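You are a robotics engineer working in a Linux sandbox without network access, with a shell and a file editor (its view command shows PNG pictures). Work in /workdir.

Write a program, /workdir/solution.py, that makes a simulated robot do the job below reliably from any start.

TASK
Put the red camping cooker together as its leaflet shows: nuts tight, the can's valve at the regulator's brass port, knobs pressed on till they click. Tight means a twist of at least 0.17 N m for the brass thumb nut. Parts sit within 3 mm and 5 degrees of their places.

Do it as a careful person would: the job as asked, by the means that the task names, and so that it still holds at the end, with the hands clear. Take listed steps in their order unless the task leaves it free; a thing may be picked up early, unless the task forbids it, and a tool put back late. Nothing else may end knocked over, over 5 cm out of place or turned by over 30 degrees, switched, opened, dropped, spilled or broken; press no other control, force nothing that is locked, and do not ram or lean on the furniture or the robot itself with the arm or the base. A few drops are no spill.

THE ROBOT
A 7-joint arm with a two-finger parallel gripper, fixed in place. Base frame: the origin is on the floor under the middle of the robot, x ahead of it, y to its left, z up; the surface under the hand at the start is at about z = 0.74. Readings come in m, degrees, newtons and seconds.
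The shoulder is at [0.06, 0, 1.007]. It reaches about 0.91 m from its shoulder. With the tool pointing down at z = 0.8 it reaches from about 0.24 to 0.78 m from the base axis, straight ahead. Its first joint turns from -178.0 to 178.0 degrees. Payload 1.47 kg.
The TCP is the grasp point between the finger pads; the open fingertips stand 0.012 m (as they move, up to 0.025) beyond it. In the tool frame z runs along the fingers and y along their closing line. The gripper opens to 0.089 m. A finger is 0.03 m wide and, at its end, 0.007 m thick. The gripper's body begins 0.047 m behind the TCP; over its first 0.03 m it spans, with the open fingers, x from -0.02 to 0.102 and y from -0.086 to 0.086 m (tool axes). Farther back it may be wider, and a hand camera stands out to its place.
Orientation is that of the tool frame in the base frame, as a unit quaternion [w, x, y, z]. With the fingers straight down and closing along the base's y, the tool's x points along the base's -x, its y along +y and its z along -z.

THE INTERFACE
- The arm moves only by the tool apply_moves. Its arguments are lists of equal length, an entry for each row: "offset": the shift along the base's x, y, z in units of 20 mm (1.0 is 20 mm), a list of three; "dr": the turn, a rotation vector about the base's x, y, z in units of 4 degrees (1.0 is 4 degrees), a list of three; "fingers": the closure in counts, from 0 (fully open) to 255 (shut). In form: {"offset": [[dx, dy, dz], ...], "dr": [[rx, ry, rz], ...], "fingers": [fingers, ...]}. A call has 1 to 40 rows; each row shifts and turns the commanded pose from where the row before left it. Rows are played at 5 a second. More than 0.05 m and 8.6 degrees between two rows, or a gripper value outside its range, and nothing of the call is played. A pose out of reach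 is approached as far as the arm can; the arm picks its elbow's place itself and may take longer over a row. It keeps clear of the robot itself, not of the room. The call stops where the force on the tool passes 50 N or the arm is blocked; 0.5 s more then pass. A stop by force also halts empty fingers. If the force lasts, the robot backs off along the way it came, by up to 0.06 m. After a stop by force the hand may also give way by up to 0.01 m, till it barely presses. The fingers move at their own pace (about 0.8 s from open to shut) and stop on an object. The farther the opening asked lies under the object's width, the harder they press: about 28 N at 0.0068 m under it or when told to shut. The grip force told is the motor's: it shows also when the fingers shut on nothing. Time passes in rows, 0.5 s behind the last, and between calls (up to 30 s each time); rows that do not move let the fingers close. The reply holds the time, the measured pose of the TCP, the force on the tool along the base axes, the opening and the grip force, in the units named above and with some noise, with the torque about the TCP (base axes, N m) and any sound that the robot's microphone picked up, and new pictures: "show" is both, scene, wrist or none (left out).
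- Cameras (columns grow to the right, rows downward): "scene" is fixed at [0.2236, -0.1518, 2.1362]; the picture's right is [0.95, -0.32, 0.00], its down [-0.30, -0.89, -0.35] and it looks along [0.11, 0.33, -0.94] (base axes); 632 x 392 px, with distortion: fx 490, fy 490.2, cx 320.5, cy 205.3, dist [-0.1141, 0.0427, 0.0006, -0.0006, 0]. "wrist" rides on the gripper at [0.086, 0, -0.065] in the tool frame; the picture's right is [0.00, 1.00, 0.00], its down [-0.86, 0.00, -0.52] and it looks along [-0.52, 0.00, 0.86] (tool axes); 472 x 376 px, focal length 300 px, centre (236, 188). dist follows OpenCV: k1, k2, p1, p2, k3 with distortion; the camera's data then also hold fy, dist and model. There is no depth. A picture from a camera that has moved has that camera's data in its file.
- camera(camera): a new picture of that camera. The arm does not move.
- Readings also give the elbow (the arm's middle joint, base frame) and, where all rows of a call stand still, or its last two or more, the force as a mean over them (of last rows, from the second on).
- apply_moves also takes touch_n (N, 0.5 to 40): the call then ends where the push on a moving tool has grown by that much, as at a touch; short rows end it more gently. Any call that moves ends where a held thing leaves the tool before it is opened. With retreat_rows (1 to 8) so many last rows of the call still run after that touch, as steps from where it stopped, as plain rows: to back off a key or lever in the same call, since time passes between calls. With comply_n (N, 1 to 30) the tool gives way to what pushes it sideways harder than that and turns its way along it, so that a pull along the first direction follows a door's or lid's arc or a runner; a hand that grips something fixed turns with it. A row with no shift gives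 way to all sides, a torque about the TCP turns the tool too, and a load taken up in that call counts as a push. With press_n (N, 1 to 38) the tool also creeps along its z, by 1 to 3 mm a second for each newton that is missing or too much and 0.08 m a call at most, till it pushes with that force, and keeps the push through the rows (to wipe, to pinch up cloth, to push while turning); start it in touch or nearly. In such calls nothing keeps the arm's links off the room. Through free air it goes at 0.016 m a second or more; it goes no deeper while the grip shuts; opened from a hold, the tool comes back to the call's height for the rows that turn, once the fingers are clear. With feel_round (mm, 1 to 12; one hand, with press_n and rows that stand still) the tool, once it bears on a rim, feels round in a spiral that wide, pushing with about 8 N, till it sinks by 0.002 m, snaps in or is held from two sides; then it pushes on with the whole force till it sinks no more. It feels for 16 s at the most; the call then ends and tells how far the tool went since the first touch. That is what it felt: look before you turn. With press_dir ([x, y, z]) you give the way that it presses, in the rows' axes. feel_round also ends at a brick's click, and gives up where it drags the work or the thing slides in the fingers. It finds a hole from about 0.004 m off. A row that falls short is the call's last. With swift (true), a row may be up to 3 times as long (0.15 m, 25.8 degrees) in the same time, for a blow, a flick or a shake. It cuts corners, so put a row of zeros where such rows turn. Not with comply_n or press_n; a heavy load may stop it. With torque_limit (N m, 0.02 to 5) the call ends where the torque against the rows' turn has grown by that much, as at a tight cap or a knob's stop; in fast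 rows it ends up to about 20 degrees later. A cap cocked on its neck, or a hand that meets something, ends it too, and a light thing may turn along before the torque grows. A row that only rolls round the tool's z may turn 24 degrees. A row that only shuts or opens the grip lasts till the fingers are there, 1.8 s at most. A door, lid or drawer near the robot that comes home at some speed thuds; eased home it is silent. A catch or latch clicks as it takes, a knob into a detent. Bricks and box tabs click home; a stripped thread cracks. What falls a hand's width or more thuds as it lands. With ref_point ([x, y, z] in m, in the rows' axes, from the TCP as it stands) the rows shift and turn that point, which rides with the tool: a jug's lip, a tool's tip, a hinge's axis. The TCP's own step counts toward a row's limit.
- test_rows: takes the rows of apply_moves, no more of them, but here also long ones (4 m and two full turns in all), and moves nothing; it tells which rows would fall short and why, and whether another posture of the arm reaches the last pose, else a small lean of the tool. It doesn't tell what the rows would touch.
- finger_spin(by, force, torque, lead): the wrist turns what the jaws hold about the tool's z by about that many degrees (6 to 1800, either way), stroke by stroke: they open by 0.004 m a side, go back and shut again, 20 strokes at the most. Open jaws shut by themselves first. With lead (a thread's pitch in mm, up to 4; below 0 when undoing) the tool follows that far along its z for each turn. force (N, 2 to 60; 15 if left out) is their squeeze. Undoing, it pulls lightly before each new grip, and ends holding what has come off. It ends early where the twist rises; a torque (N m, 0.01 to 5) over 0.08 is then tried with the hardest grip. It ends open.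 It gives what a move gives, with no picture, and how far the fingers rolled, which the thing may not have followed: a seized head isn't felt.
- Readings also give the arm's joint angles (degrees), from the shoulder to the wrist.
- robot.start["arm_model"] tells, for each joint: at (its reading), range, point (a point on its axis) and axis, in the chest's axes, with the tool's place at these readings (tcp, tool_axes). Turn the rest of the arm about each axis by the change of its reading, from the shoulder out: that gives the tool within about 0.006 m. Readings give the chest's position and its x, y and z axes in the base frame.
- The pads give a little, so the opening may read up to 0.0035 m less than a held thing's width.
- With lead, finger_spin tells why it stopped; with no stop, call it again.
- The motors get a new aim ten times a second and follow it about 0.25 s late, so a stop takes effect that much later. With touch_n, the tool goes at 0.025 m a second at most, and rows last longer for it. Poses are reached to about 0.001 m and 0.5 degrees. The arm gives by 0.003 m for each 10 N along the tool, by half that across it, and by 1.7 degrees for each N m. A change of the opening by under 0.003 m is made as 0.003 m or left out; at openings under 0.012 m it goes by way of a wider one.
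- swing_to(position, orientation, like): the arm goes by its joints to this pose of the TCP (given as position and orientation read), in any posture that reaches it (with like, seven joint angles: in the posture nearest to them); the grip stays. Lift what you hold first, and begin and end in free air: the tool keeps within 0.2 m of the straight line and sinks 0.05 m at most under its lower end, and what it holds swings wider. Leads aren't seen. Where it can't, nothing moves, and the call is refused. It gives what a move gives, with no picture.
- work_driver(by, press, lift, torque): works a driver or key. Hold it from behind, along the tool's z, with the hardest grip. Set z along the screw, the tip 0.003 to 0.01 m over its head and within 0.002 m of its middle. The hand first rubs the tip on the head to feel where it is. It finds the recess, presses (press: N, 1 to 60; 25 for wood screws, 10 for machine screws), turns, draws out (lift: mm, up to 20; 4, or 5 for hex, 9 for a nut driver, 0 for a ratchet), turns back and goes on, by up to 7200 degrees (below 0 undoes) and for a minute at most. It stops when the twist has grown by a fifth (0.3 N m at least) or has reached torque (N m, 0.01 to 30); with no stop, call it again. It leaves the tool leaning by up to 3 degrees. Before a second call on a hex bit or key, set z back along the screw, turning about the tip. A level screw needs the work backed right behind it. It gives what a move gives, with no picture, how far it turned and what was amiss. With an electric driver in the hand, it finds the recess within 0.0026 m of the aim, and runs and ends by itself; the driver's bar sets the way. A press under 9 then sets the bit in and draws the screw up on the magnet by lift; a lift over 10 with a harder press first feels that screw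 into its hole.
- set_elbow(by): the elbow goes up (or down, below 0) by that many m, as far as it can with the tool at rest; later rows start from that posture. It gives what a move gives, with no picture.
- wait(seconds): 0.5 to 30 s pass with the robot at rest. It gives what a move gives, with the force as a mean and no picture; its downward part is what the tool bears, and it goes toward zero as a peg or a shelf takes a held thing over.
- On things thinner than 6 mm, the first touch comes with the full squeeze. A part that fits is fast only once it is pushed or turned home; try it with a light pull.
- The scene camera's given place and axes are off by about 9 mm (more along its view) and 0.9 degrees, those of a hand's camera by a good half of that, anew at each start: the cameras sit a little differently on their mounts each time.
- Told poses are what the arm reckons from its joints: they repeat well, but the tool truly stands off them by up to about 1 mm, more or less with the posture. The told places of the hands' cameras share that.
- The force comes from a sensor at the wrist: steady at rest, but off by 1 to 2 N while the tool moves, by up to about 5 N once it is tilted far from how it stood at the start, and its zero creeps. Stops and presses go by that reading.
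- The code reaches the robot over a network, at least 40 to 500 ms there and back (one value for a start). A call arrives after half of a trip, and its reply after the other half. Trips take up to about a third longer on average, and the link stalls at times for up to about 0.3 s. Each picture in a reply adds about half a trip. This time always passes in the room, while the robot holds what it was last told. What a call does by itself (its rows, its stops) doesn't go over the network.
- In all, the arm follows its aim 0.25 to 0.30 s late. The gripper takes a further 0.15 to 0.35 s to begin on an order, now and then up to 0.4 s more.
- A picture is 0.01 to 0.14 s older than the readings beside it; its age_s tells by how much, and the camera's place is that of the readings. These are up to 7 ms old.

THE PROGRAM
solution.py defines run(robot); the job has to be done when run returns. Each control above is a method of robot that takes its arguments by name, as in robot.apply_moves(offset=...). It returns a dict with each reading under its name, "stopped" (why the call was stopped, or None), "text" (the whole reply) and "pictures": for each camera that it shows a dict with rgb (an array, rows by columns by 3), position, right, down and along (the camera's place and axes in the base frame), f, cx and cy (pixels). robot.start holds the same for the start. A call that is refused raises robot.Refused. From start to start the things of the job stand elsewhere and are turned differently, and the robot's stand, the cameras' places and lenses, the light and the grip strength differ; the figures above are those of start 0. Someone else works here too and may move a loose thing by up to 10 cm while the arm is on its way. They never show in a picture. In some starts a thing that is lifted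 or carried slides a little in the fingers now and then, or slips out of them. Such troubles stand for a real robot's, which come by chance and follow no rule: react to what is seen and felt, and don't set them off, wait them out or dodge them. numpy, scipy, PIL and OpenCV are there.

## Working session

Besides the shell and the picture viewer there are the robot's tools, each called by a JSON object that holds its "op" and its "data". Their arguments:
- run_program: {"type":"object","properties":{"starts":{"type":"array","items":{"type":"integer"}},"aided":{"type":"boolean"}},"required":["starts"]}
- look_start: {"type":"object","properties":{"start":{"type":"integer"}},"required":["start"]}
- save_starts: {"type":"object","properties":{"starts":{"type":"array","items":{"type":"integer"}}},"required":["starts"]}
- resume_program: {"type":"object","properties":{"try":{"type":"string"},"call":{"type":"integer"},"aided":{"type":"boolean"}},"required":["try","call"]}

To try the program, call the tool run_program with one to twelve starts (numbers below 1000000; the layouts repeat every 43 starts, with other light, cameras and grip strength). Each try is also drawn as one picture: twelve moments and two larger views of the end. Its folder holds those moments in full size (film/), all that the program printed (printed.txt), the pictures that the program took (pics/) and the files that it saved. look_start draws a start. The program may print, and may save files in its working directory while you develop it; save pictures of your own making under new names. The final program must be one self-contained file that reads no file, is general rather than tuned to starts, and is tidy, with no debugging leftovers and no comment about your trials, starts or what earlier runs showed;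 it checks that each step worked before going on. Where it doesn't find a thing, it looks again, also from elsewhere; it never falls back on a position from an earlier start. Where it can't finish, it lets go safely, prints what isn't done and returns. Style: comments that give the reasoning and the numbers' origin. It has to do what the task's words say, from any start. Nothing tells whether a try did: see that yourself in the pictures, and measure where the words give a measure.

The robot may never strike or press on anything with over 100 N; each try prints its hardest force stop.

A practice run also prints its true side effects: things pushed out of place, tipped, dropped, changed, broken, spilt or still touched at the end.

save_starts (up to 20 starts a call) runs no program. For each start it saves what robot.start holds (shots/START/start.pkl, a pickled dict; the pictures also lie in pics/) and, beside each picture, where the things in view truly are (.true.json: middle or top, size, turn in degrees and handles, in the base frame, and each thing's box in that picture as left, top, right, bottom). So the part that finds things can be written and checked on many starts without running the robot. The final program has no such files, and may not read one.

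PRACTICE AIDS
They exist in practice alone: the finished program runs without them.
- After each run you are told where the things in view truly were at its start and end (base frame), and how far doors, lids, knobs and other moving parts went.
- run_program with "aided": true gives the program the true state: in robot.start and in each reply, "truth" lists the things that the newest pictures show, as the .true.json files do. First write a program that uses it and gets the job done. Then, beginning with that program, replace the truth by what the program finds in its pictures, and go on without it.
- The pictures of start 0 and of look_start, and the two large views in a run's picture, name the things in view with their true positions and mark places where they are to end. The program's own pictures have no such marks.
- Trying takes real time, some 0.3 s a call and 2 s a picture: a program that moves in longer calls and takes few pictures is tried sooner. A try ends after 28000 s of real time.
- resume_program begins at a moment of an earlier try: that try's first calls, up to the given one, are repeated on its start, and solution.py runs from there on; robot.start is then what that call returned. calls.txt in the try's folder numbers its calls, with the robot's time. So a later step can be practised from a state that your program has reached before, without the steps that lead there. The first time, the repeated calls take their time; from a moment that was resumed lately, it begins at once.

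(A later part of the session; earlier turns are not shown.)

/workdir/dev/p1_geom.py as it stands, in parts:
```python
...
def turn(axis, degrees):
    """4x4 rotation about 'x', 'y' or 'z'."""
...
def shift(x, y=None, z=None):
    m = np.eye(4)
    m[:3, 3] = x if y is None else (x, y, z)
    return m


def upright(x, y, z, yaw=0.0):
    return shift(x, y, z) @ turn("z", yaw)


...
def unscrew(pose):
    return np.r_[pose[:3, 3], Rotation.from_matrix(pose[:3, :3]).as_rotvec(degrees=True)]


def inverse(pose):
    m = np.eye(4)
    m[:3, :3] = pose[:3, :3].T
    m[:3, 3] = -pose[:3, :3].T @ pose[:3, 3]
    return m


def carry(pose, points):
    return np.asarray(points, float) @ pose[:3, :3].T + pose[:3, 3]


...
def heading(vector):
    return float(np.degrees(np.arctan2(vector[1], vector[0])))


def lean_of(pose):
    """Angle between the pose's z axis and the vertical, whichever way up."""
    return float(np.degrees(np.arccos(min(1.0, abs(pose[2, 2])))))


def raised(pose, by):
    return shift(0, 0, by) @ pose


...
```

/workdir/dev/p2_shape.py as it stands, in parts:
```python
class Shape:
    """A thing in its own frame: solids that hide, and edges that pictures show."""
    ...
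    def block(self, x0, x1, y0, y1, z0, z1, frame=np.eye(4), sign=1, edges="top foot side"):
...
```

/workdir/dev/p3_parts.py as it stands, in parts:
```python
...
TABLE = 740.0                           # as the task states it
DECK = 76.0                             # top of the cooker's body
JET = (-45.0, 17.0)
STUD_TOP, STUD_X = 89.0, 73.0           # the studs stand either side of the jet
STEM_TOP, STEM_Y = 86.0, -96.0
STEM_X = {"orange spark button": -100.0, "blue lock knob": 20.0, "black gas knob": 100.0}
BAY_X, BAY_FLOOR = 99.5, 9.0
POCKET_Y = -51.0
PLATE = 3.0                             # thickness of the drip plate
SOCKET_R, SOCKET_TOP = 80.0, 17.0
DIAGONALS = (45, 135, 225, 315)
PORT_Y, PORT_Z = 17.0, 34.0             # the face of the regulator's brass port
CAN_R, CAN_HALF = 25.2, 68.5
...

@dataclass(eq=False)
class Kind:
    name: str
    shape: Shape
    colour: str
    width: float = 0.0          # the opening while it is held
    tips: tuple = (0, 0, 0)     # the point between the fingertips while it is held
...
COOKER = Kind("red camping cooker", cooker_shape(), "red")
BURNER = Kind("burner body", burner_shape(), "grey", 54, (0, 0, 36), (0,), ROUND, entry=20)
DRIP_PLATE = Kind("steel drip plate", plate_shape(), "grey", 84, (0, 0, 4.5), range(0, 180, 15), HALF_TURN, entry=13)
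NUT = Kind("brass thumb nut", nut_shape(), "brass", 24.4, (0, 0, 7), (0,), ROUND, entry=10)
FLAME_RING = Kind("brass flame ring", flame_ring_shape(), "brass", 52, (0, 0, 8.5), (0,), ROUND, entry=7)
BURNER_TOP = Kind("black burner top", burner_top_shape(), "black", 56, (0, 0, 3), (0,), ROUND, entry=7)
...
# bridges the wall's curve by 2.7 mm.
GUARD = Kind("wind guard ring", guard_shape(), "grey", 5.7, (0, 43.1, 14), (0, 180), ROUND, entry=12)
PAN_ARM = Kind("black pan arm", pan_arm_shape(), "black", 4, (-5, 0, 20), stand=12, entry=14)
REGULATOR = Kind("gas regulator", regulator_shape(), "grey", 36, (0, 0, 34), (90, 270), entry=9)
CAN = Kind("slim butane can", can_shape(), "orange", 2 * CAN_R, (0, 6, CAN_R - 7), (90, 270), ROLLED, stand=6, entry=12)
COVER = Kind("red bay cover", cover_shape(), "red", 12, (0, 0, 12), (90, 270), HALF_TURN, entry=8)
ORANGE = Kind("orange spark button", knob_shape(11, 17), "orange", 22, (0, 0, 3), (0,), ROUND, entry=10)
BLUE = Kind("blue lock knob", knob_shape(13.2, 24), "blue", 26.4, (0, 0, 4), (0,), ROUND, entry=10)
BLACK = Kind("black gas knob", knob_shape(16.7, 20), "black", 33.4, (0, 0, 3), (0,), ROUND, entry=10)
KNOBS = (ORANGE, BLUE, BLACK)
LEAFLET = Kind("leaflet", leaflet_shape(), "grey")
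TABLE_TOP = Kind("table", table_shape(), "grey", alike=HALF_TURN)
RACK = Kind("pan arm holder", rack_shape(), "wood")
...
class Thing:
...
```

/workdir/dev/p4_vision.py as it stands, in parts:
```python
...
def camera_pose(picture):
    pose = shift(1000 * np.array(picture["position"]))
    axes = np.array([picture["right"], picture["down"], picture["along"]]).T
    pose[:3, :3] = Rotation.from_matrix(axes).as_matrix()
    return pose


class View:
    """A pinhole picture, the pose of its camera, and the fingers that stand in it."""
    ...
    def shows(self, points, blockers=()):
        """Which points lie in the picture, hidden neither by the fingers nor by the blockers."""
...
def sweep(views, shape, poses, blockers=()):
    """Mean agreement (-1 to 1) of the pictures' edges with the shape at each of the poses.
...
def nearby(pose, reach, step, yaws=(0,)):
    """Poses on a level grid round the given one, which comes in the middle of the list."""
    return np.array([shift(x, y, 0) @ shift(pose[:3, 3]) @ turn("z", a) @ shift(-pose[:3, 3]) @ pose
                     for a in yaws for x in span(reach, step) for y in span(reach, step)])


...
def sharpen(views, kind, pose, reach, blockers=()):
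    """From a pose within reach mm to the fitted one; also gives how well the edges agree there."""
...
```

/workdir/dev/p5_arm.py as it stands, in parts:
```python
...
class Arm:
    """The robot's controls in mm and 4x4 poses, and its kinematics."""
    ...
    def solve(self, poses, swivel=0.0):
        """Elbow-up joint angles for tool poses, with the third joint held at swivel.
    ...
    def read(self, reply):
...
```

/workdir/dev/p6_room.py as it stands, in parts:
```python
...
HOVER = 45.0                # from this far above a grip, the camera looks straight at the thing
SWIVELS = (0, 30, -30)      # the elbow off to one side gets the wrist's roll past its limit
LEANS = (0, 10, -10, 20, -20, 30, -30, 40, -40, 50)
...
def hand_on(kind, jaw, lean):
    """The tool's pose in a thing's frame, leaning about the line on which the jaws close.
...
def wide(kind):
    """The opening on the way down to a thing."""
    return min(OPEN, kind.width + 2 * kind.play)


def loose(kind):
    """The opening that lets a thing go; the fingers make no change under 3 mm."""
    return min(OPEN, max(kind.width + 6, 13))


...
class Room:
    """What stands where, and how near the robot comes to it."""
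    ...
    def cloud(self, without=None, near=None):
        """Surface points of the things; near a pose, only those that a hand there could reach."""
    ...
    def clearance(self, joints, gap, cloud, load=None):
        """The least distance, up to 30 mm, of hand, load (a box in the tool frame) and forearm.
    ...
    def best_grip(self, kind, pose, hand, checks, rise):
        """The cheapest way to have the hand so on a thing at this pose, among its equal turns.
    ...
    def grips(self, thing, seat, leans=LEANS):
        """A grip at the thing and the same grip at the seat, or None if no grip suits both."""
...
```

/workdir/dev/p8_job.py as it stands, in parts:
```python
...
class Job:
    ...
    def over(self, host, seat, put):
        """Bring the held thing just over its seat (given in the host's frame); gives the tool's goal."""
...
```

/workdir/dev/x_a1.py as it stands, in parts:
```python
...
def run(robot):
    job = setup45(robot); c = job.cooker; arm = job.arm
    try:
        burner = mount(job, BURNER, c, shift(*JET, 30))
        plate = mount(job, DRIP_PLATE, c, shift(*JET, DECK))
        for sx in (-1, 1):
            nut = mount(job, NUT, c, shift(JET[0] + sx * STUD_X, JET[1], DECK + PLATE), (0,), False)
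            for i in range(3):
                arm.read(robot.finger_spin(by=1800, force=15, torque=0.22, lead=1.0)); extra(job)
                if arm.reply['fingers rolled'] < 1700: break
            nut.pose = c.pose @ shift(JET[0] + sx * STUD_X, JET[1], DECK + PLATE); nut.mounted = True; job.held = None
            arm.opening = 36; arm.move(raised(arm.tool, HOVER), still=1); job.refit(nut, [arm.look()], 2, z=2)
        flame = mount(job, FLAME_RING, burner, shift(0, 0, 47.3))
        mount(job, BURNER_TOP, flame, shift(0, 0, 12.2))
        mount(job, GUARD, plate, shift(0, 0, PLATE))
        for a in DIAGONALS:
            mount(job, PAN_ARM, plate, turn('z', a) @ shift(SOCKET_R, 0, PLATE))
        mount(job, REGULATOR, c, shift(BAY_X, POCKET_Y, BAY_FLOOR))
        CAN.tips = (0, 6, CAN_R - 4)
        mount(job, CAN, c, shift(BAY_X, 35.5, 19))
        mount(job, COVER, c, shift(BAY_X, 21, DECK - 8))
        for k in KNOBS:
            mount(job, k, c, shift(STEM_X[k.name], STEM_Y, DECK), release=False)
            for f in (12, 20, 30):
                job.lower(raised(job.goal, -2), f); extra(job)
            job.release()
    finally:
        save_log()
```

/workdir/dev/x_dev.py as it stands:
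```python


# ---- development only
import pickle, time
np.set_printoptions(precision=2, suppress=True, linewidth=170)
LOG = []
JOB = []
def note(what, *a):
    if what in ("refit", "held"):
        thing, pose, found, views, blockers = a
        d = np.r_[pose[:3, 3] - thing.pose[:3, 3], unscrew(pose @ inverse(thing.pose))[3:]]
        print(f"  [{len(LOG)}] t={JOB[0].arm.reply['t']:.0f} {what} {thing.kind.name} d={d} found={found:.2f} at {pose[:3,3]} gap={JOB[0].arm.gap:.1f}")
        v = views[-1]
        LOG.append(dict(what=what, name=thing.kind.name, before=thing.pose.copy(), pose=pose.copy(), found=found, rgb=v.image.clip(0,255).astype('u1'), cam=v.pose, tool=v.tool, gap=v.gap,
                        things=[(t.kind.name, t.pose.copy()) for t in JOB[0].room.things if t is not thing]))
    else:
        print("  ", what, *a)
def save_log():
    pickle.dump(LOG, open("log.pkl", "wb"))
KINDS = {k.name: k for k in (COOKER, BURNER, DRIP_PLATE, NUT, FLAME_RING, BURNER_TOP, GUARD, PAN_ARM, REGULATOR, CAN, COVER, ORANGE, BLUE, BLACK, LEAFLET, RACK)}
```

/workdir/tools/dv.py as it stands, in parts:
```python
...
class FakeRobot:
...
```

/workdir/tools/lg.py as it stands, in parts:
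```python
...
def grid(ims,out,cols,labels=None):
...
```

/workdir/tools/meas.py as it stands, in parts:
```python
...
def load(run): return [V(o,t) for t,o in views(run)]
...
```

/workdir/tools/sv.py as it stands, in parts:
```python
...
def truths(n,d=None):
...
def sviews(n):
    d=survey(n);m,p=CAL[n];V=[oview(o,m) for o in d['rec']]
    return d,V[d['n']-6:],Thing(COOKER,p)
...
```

```bash
cd /workdir && cat > tools/lay.py <<'EOF'
exec(open('/workdir/tools/sv.py').read());exec(open('/workdir/dev/x_dev.py').read())
def layout_table(n):
    f='/workdir/dev/tb43.pkl';TB=pickle.load(open(f,'rb')) if os.path.exists(f) else {}
    if n not in TB:
        r=FakeRobot(n);p=r.start['pictures']['scene'];v=View(p,camera_pose(p));T=truths(n)
        c=[t for t in T if t['name']==COOKER.name][0];cp=upright(*(1000*np.array(c['centre'][:2])),TABLE,c['yaw'])
        q,_=sharpen([v],COOKER,cp,40);off=shift(cp[:3,3]-q[:3,3])
        sq=c['centre'][1]<.2;best=None
        for y in ((-180,-130,-80,-30,20,70,120) if sq else range(-150,151,50)):
            g=upright(585,y,TABLE,-90) if sq else upright(541,429,TABLE,-45)@shift(y,0,0)
            P=nearby(inverse(off)@g,60,3,(-1,0,1));s=sweep([v],TABLE_TOP.shape,P)
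            if best is None or s.max()>best[0]: best=(s.max(),off@P[s.argmax()],g)
        TB[n]=upright(*best[1][:2,3],TABLE,-90 if sq else -45);pickle.dump(TB,open(f,'wb'))
    return TB[n]
def layout(n):
    things=[]
    for t in truths(n):
        if t['name'] not in KINDS: continue
        k=KINDS[t['name']];p=upright(1000*t['centre'][0],1000*t['centre'][1],TABLE+k.stand,t['yaw'])
        if k is PAN_ARM: p=p@shift(15.5,0,0)
        if k is REGULATOR: p=p@shift(0,-2,0)
        things.append(Thing(k,p))
    a=[t.pose for t in things if t.kind is PAN_ARM]
    if len(a)==4: things.append(Thing(RACK,upright(*np.mean([(p@shift(-15.5,0,0))[:2,3] for p in a],0),TABLE,heading(a[0][:3,0]))))
    tp=layout_table(n);things.append(Thing(LEAFLET,tp@shift(-10,135,0)))
    return things,tp
EOF
cat > /tmp/a.py <<'EOF'
exec(open('/workdir/tools/lay.py').read())
TB=pickle.load(open('/workdir/dev/tb.pkl','rb'))
for n in range(43):
    th,tp=layout(n);c=[t for t in th if t.kind is COOKER][0]
    R=lambda p:round(np.hypot(*p[:2]))
    P=np.array([carry(inverse(tp),t.pose[:3,3]) for t in th if t.kind is not LEAFLET])
    print(n,tp[:2,3].round(),(tp[:2,3]-TB[n][:2,3]).round() if n in TB else '','ck',unscrew(inverse(tp)@c.pose)[[0,1,5]].round(),'studs',[R(carry(c.pose,(JET[0]+s*73,17,0))) for s in(-1,1)],'stems',[R(carry(c.pose,(x,-96,0))) for x in(-100,100)],len(th),P.min(0)[:2].round(),P.max(0)[:2].round())
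EOF
python3 /tmp/a.py
```

```text
0 [514. 390.]  ck [-19. -63.   6.] studs [583, 604] stems [471, 523] 18 [-376. -338.] [340.  40.]
1 [470. 425.] [-1. -3.] ck [-21. -18. 179.] studs [610, 599] stems [718, 718] 18 [-401. -293.] [377.  72.]
2 [588. -87.]  ck [ -7. -74.  -2.] studs [536, 541] stems [422, 451] 18 [-377. -292.] [367.  32.]
3 [588.  11.]  ck [-13. -37.  -1.] studs [587, 568] stems [474, 459] 18 [-363. -304.] [352.  70.]
4 [585. -79.]  ck [ -9. -80.   0.] studs [524, 531] stems [410, 443] 18 [-322. -338.] [320. 172.]
5 [585. 394.]  ck [-34. -61.  10.] studs [628, 665] stems [520, 595] 18 [-377. -317.] [371.  54.]
6 [615. 427.] [ 3. -2.] ck [ -9. -86.   2.] studs [663, 686] stems [552, 603] 18 [-324. -303.] [350.  87.]
7 [599. 323.] [24. -1.] ck [-38. -63.  -1.] studs [609, 633] stems [498, 554] 18 [-344. -290.] [339.  94.]
8 [555. 349.]  ck [-14. -76.  -1.] studs [582, 601] stems [470, 519] 18 [-369. -298.] [335.  95.]
9 [608. 356.] [-4. -3.] ck [ -5. -57.  93.] studs [531, 670] stems [596, 776] 18 [-371. -313.] [358.  64.]
10 [588.   8.]  ck [  8. -98.  87.] studs [374, 519] stems [396, 594] 18 [-357. -327.] [333.  75.]
11 [505. 393.]  ck [-12. -52.   0.] studs [603, 608] stems [488, 515] 18 [-317. -287.] [378.  52.]
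12 [582.  22.]  ck [ -4. -31.  -3.] studs [592, 567] stems [479, 455] 18 [-332. -319.] [346.  51.]
13 [ 585. -130.]  ck [-28. -61.   0.] studs [541, 556] stems [428, 473] 18 [-324. -318.] [382.  72.]
14 [573. 394.]  ck [-12. -35.   3.] studs [659, 682] stems [548, 600] 18 [-355. -292.] [372.  73.]
15 [ 582. -175.] [-4.  4.] ck [  0. -83.  -1.] studs [521, 554] stems [411, 486] 18 [-361. -283.] [374.  38.]
16 [540. 430.]  ck [ -7. -49.  -4.] studs [664, 660] stems [549, 559] 18 [-375. -320.] [383.  16.]
17 [579. 322.]  ck [-14. -58.   6.] studs [586, 629] stems [480, 566] 18 [-354. -346.] [355.  83.]
18 [434. 464.]  ck [ -3. -46. -98.] studs [704, 559] stems [709, 520] 18 [-316. -303.] [408. 110.]
19 [505. 393.]  ck [  6. -99.   1.] studs [552, 565] stems [438, 480] 18 [-350. -309.] [346.   8.]
20 [582. -74.] [-4.  5.] ck [ -3. -24. -87.] studs [682, 538] stems [654, 454] 18 [-416. -331.] [349.  75.]
21 [437. 464.]  ck [   7.  -41. -101.] studs [709, 565] stems [718, 531] 18 [-408. -308.] [326.  37.]
22 [574. 465.]  ck [-11. -63.   9.] studs [672, 699] stems [562, 619] 18 [-339. -290.] [360.  17.]
23 [585. -78.]  ck [-13. -41.   0.] studs [563, 569] stems [449, 477] 18 [-353. -273.] [385.  42.]
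24 [434. 452.]  ck [-14. -59.  -1.] studs [604, 584] stems [491, 476] 18 [-287. -307.] [344.  81.]
25 [577. 465.]  ck [ -0. -72.  -1.] studs [685, 690] stems [571, 594] 18 [-378. -308.] [371.  47.]
26 [588. -85.]  ck [-15. -83.   0.] studs [524, 531] stems [410, 443] 18 [-397. -336.] [402.  87.]
27 [588. -78.]  ck [ -6. -46.   0.] studs [561, 568] stems [447, 478] 18 [-378. -312.] [419.  56.]
28 [511. 387.]  ck [-22. -29. 180.] studs [617, 590] stems [721, 703] 18 [-398. -302.] [323.  23.]
29 [508. 462.]  ck [  4. -51.   0.] studs [657, 655] stems [543, 556] 18 [-345. -303.] [354.  25.]
30 [585. -29.]  ck [  4. -75.  -1.] studs [536, 530] stems [421, 433] 18 [-357. -300.] [417.  49.]
31 [585.  73.] [-0.  3.] ck [  6. -83.   0.] studs [551, 520] stems [439, 407] 18 [-366. -299.] [322.  84.]
32 [588. -32.]  ck [ -45. -100.    0.] studs [522, 505] stems [408, 402] 18 [-312. -328.] [365.  67.]
33 [585. -82.]  ck [-19. -33.   6.] studs [559, 579] stems [447, 498] 18 [-345. -315.] [386.  72.]
34 [437. 458.]  ck [  0. -87.  -1.] studs [580, 563] stems [466, 456] 18 [-371. -296.] [313.  91.]
35 [539. 500.] [-2.  1.] ck [-15. -66.  -5.] studs [703, 684] stems [589, 573] 18 [-325. -317.] [371.  78.]
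36 [591. -88.]  ck [-18. -86.   0.] studs [524, 531] stems [410, 443] 18 [-320. -329.] [326.  82.]
37 [ 585. -132.]  ck [-12. -80.   0.] studs [522, 543] stems [409, 464] 18 [-316. -334.] [392.  87.]
38 [540. 358.]  ck [-13. -45.  -6.] studs [619, 621] stems [505, 526] 18 [-358. -279.] [363.  45.]
39 [446. 461.] [ 9. -3.] ck [-19. -86.   0.] studs [591, 572] stems [477, 464] 18 [-345. -309.] [347.  33.]
40 [499. 396.]  ck [-15. -42.  -9.] studs [629, 610] stems [515, 501] 18 [-373. -288.] [372. 122.]
41 [542. 416.] [  0. -13.] ck [  8. -66. -90.] studs [738, 595] stems [712, 512] 18 [-381. -279.] [343.  42.]
42 [ 576. -120.]  ck [ -5. -72.  -8.] studs [537, 537] stems [423, 443] 17 [-310. -317.] [362.  68.]
```

```bash
cd /workdir && python3 - <<'EOF'
s=open('dev/p3_parts.py').read()
s=s.replace("BAY_X, BAY_FLOOR = 99.5, 9.0\nPOCKET_Y = -51.0","BAY_X, BAY_Y, BAY_FLOOR = 99.5, 21.0, 9.0\nPOCKET_Y, POCKET_FLOOR = -51.0, 12.0")
s=s.replace("(0, 6, CAN_R - 7)","(0, 6, CAN_R - 4)").replace("(0, 43.1, 14)","(0, 43.1, 17)")
s=s.replace("22, (0, 0, 3), (0,)","22, (0, 0, 5), (0,)").replace("26.4, (0, 0, 4)","26.4, (0, 0, 6)").replace("33.4, (0, 0, 3)","33.4, (0, 0, 6)")
s=s.replace('''@dataclass(eq=False)
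class Thing:
    kind: Kind
    pose: np.ndarray
    mounted: bool = False
''','''# The leaflet's steps: what goes where, in the frame of the thing that takes it.  The can's valve
# ends 1 mm before the regulator's port and at its height.
STEPS = [(BURNER, COOKER, shift(*JET, 30)),
         (DRIP_PLATE, COOKER, shift(*JET, DECK)),
         *[(NUT, COOKER, shift(JET[0] + x, JET[1], DECK + PLATE)) for x in (-STUD_X, STUD_X)],
         (FLAME_RING, BURNER, shift(0, 0, 47.3)),
         (BURNER_TOP, FLAME_RING, shift(0, 0, 12.2)),
         (GUARD, DRIP_PLATE, shift(0, 0, PLATE)),
         *[(PAN_ARM, DRIP_PLATE, turn("z", a) @ shift(SOCKET_R, 0, PLATE)) for a in DIAGONALS],
         (REGULATOR, COOKER, shift(BAY_X, POCKET_Y, POCKET_FLOOR)),
         (CAN, COOKER, shift(BAY_X, POCKET_Y + PORT_Y + 1 + CAN_HALF, POCKET_FLOOR + PORT_Z - CAN_R)),
         (COVER, COOKER, shift(BAY_X, BAY_Y, DECK - 8)),
         *[(knob, COOKER, shift(STEM_X[knob.name], STEM_Y, DECK)) for knob in KNOBS]]


@dataclass(eq=False)
class Thing:
    kind: Kind
    pose: np.ndarray
    mounted: bool = False
''')
open('dev/p3_parts.py','w').write(s)
EOF
cat > /tmp/a.py <<'EOF'
exec(open('/workdir/tools/lay.py').read())
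for n in range(int(sys.argv[1]),43,2):
    th,tp=layout(n);room=Room(Arm(FakeRobot(n)));room.things=th
    room.walls=np.array([[*(-s*tp[:3,a]),h+20+s*tp[:3,a]@tp[:3,3]] for a,s,h in((0,1,450),(0,-1,450),(1,1,350))])
    out=[];t0=time.time()
    for kind,host,seat in STEPS:
        c=[t for t in th if t.kind is kind and not t.mounted]
        if not c: continue
        t=c[0];S=[h for h in th if h.kind is host][0].pose@seat
        g=room.grips(t,S,(0,) if kind is NUT else LEANS)
        r=round(np.hypot(*t.pose[:2,3]))
        if g is None:
            cl=[(wide(kind),room.cloud(near=t.pose)),(kind.width,room.cloud(t,t.pose))]
            ok=[l for l in LEANS if any(room.best_grip(kind,t.pose,hand_on(kind,j,l),cl,HOVER) for j in kind.jaws)]
            ok2=[l for l in LEANS if any(room.best_grip(kind,S,hand_on(kind,j,l),[(loose(kind),room.cloud(t,S))],HOVER) for j in kind.jaws[:4])]
            out.append(f'NONE:{kind.name.split()[-1]}@{r}{ok}{ok2}'.replace(' ',''))
        elif g[0].cost+g[1].cost>12 or lean_of(g[0].hand)>25: out.append(f'{kind.name.split()[-1]}@{r}:{lean_of(g[0].hand):.0f},{g[0].cost:.0f},{g[1].cost:.0f}')
        t.pose=S;t.mounted=True
    print(n,*out,flush=True)
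EOF
time (python3 /tmp/a.py 0 > /tmp/o1 & python3 /tmp/a.py 1 > /tmp/o2; wait); cat /tmp/o1 /tmp/o2 | sort -n
```

```text
0 can@791:26,3,3
1
2
3 NONE:nut@300[10,-10,20,-20,30,-30,40,-40,50][0,10,-10,20,-20,30,-30,40,-40,50]
4 NONE:nut@275[10,-10,20,-20,30,-30,40,-40,50][0,10,-10,20,-20,30,-30,40,-40,50]
5 NONE:can@843[10,-10,20,-20,30,-30,40,-40,50][]
6 body@831:30,1,0 NONE:can@831[10,-10,20,-20,30,-30,40,-40,50][] cover@833:40,5,0
7 NONE:can@869[10,-10,20,-20,30,-30,40,-40,50][10,-10]
8
9 NONE:can@897[30,-30,40,-40,50][10,-10,20,-20]
10
11 can@778:26,2,3
12
13 can@734:26,3,3
14 NONE:can@847[0,10,-10,20,-20,30,-30,40,-40,50][]
15 can@828:37,6,3
16 can@796:37,5,4
17 NONE:can@871[20,-20,30,-30,40,-40,50][10,-10]
18 ring@817:30,1,4 NONE:regulator@556[][0,10,-10,20,-20,30,-30]
19
20 NONE:nut@253[20,-20,30,-30,40,-40,50][0,10,-10,20,-20,30,-30,40,-40,50] can@756:37,4,3
21
22 NONE:can@813[20,-20,30,-30,40,-40,50][]
23
24 can@719:26,3,3
25 NONE:can@818[10,-10,20,-20,30,-30,40,-40,50][] cover@846:40,5,0
26 NONE:nut@285[10,-10,20,-20,30,-30,40,-40,50][0,10,-10,20,-20,30,-30,40,-40,50] NONE:regulator@601[50][0,10,-10,20,-20,30,-30]
27
28
29
30
31 NONE:nut@291[10,-10,20,-20,30,-30,40,-40,50][0,10,-10,20,-20,30,-30,40,-40,50]
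32 NONE:nut@275[10,-10,20,-20,30,-30,40,-40,50][0,10,-10,20,-20,30,-30,40,-40,50]
33
34 ring@820:30,1,4
35 ring@856:30,4,4 NONE:can@752[0,10,-10,20,-20,30,-30,40,-40,50][]
36
37 regulator@604:30,3,2 can@757:37,4,3
38 NONE:can@837[0,10,-10,20,-20,30,-30,40,-40,50][10,-10,20,-20]
39 NONE:can@744[0,10,-10,20,-20,30,-30,40,-40,50][10,-10,20,-20]
40 ring@812:30,1,4
41 can@832:37,4,3
42
real	3m1.219s
user	5m50.748s
sys	0m1.899s
```

```bash
cd /workdir && cat >> tools/lay.py <<'EOF'
def staged(n,upto=None):
    th,tp=layout(n);room=Room(Arm(FakeRobot(n)));room.things=th
    room.walls=np.array([[*(-s*tp[:3,a]),h+20+s*tp[:3,a]@tp[:3,3]] for a,s,h in((0,1,450),(0,-1,450),(1,1,350))])
    for kind,host,seat in STEPS:
        c=[t for t in th if t.kind is kind and not t.mounted]
        if not c: continue
        t=c[0];S=[h for h in th if h.kind is host][0].pose@seat
        if kind is upto: return room,t,S,tp
        t.pose=S;t.mounted=True
EOF
cat > /tmp/b.py <<'EOF'
exec(open('/workdir/tools/lay.py').read())
for n,k,at in ((14,CAN,1),(35,CAN,1),(18,REGULATOR,0),(26,REGULATOR,0)):
    room,t,S,tp=staged(n,k);P=S if at else t.pose;print(n,np.hypot(*P[:2,3]),unscrew(inverse(tp)@P))
    for jaw in k.jaws:
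      for lean in (0,10,-10):
        H=P@hand_on(k,jaw,lean);o=[]
        for sw in SWIVELS:
            q,m=room.arm.solve([H,raised(H,45)],sw);o.append(m.round())
        gap=loose(k) if at else wide(k)
        cl=sorted((round(room.clearance(q[0],gap,carry(x.pose,x.kind.shape.skin)),1),x.kind.name) for x in room.things if x is not t)[:2]
        print('  ',jaw,lean,*o,q[0].round(),cl,round(room.clearance(q[0],gap,np.zeros((0,3))),1))
EOF
python3 /tmp/b.py
```

```text
14 721.1753479260728 [85.69  5.3  20.8   0.    0.    3.  ]
   90 0 [18. 15.] [17. 15.] [17. 15.] [ 48.  55. -30.  67.  27.  65. -30.] [(np.float64(-0.0), 'brass thumb nut'), (np.float64(2.5), 'red camping cooker')] 30.0
   90 10 [34. 32.] [33. 32.] [32. 31.] [ 52.  48. -30.  82.  34.  48. -37.] [(np.float64(-2.0), 'brass thumb nut'), (np.float64(2.5), 'red camping cooker')] 30.0
   90 -10 [-11. -22.] [-13. -24.] [-12. -23.] [ 41.  69. -30.  38.  24.  87. -24.] [(np.float64(2.5), 'red camping cooker'), (np.float64(4.2), 'brass thumb nut')] 30.0
   270 0 [6. 6.] [-7. -6.] [17. 15.] [ 48.  55. -30.  67.  27.  65. 150.] [(np.float64(-0.0), 'brass thumb nut'), (np.float64(2.5), 'red camping cooker')] 30.0
   270 10 [-11. -21.] [-13. -24.] [-12. -23.] [ 41.  69. -30.  38.  24.  87. 156.] [(np.float64(2.5), 'red camping cooker'), (np.float64(4.2), 'brass thumb nut')] 30.0
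   270 -10 [9. 9.] [-8. -6.] [25. 23.] [ 52.  48. -30.  82.  34.  48. 143.] [(np.float64(-2.0), 'brass thumb nut'), (np.float64(2.5), 'red camping cooker')] 30.0
35 704.235888252098 [ 87.16 -39.78  20.8    0.     0.    -5.  ]
   90 0 [23. 21.] [22. 20.] [22. 20.] [ 58.  52. -30.  72.  27.  62. -15.] [(np.float64(-0.0), 'brass thumb nut'), (np.float64(2.5), 'red camping cooker')] 30.0
   90 10 [39. 37.] [37. 36.] [37. 36.] [ 62.  45. -30.  87.  30.  45. -19.] [(np.float64(-2.0), 'brass thumb nut'), (np.float64(2.5), 'red camping cooker')] 30.0
   90 -10 [-1. -6.] [-2. -7.] [-2. -7.] [ 52.  64. -30.  48.  26.  83. -11.] [(np.float64(2.5), 'red camping cooker'), (np.float64(4.2), 'brass thumb nut')] 30.0
   270 0 [-11. -11.] [ 0. -1.] [3. 1.] [ 58.  52. -30.  72.  27.  62. 165.] [(np.float64(-0.0), 'brass thumb nut'), (np.float64(2.5), 'red camping cooker')] 30.0
   270 10 [-11. -11.] [-4. -7.] [-2. -7.] [ 52.  64. -30.  48.  26.  83. 169.] [(np.float64(2.5), 'red camping cooker'), (np.float64(4.2), 'brass thumb nut')] 30.0
   270 -10 [-10. -10.] [4. 1.] [7. 4.] [ 62.  45. -30.  87.  30.  45. 161.] [(np.float64(-2.0), 'brass thumb nut'), (np.float64(2.5), 'red camping cooker')] 30.0
18 555.6578327630351 [ 407.87 -236.31    0.      0.      0.    172.  ]
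   90 0 [24. 24.] [12. 16.] [36. 32.] [ 30.  22. -30. 122.  17.  40. 132.] [(np.float64(-23.0), 'black burner top'), (np.float64(-23.0), 'black gas knob')] -23.0
   90 10 [17. 18.] [6. 9.] [29. 27.] [ 31.  27. -30. 113.  10.  52. 139.] [(np.float64(-25.2), 'black burner top'), (np.float64(-25.2), 'black gas knob')] -25.2
   90 -10 [37. 35.] [23. 27.] [46. 42.] [ 30.  19. -30. 129.  31.  30. 119.] [(np.float64(-22.0), 'black burner top'), (np.float64(-22.0), 'black gas knob')] -22.0
   270 0 [51. 46.] [53. 48.] [53. 48.] [ 30.  22. -30. 122.  17.  40. -48.] [(np.float64(-23.0), 'black burner top'), (np.float64(-23.0), 'black gas knob')] -23.0
   270 10 [45. 42.] [45. 44.] [46. 44.] [ 30.  19. -30. 129.  31.  30. -61.] [(np.float64(-22.0), 'black burner top'), (np.float64(-22.0), 'black gas knob')] -22.0
   270 -10 [56. 51.] [59. 54.] [59. 54.] [ 31.  27. -30. 113.  10.  52. -41.] [(np.float64(-25.2), 'black burner top'), (np.float64(-25.2), 'black gas knob')] -25.2
26 600.6912407096988 [ 401.91 -236.22    0.      0.      0.    153.  ]
   90 0 [20. 20.] [5. 8.] [35. 32.] [-33.  35. -30. 104.  23.  48. 133.] [(np.float64(-21.2), 'black burner top'), (np.float64(-21.2), 'black gas knob')] -21.2
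   90 10 [15. 15.] [2. 4.] [28. 27.] [-33.  40. -30.  93.  16.  61. 140.] [(np.float64(-32.9), 'black burner top'), (np.float64(-32.9), 'black gas knob')] -32.9
   90 -10 [30. 28.] [11. 15.] [46. 40.] [-32.  30. -30. 112.  34.  37. 122.] [(np.float64(-14.9), 'black burner top'), (np.float64(-14.9), 'black gas knob')] -14.9
   270 0 [54. 53.] [54. 52.] [54. 52.] [-33.  35. -30. 104.  23.  48. -47.] [(np.float64(-21.2), 'black burner top'), (np.float64(-21.2), 'black gas knob')] -21.2
   270 10 [59. 54.] [62. 57.] [62. 57.] [-32.  30. -30. 112.  34.  37. -57.] [(np.float64(-14.9), 'black burner top'), (np.float64(-14.9), 'black gas knob')] -14.9
   270 -10 [43. 41.] [42. 40.] [43. 41.] [-33.  40. -30.  93.  16.  61. -40.] [(np.float64(-32.9), 'black burner top'), (np.float64(-32.9), 'black gas knob')] -32.9
```

```bash
cd /workdir && cat > /tmp/b.py <<'EOF'
exec(open('/workdir/tools/lay.py').read())
r=FakeRobot(4);a=Arm(r);print(r.start['arm_model']['range'])
for R in (250,275,300,325):
  for roll in (0,90,150):
    H=upright(R,0,TABLE,roll)@hand_on(NUT,0,0)
    q,m=a.solve([H,raised(H,45),raised(H,70)]);print(R,roll,q[0].round(),q[2].round(),m.round())
EOF
python3 /tmp/b.py
```

```text
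[[-175.0, 175.0], [-116.0, 118.0], [-175.0, 175.0], [-3.0, 181.0], [-175.0, 175.0], [-95.0, 178.0], [-175.0, 175.0]]
250 0 [   0.  -34.    0. -175.   -0.   30.    0.] [  0. -56.   0. 180.  -0.  56.   0.] [-225. -228.  -24.]
250 90 [   0.  -35.    0. -175.   -0.   30.  -90.] [  0. -56.   0. 180.  -0.  56. -90.] [-225. -228.  -24.]
250 150 [   0.  -35.    0. -175.   -0.   30. -150.] [   0.  -56.    0.  180.   -0.   56. -150.] [-225. -228.  -24.]
275 0 [  0. -26.   0. 180.  -0.  26.   0.] [  0. -46.   0. 176.  -0.  50.   0.] [ -5.  -8. -14.]
275 90 [  0. -26.   0. 180.  -0.  26. -90.] [  0. -46.   0. 176.  -0.  50. -90.] [ -5.  -8. -14.]
275 150 [   0.  -26.    0.  180.   -0.   26. -150.] [   0.  -46.    0.  176.   -0.   50. -150.] [ -5.  -8. -14.]
300 0 [  0. -19.   0. 175.  -0.  24.   0.] [  0. -37.   0. 171.  -0.  46.   0.] [-0.  0. -5.]
300 90 [  0. -19.   0. 175.  -0.  24. -90.] [  0. -37.   0. 171.  -0.  46. -90.] [-0.  0. -5.]
300 150 [   0.  -19.    0.  175.   -0.   24. -150.] [   0.  -37.    0.  171.   -0.   46. -150.] [-0.  0. -5.]
325 0 [  0. -13.   0. 170.  -0.  23.   0.] [  0. -30.   0. 167.  -0.  43.   0.] [5. 6. 2.]
325 90 [  0. -13.   0. 170.  -0.  23. -90.] [  0. -30.   0. 167.  -0.  43. -90.] [5. 6. 2.]
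325 150 [   0.  -13.    0.  170.   -0.   23. -150.] [   0.  -30.    0.  167.   -0.   43. -150.] [5. 6. 2.]
```

```bash
cd /workdir && cat > /tmp/b.py <<'EOF'
exec(open('/workdir/tools/sv.py').read())
ims=[]
s=Shape(2.);s.block(-32,32,-36,54,-6,-1,edges='top');
for sx in(-1,1): s.block(*sorted((sx*20,sx*32)),-36,54,-1,10,edges='top')
for n in (15,41,1,35):
    d,V,c=sviews(n);t=[t for t in truths(n,d) if t['name']==CAN.name][0]
    q,e=sharpen(V,CAN,upright(*(1000*np.array(t['centre'][:2])),TABLE+6,t['yaw']),4)
    ims+=[over(v,[(CAN.shape,q),(s,q,(255,0,0))],380) for v in V if v.shows(carry(q,[(0,-60,0),(0,60,0)])).all()]
grid(ims[:10],'/workdir/v/a.png',5)
EOF
python3 /tmp/b.py
```

```text
(no output)
```

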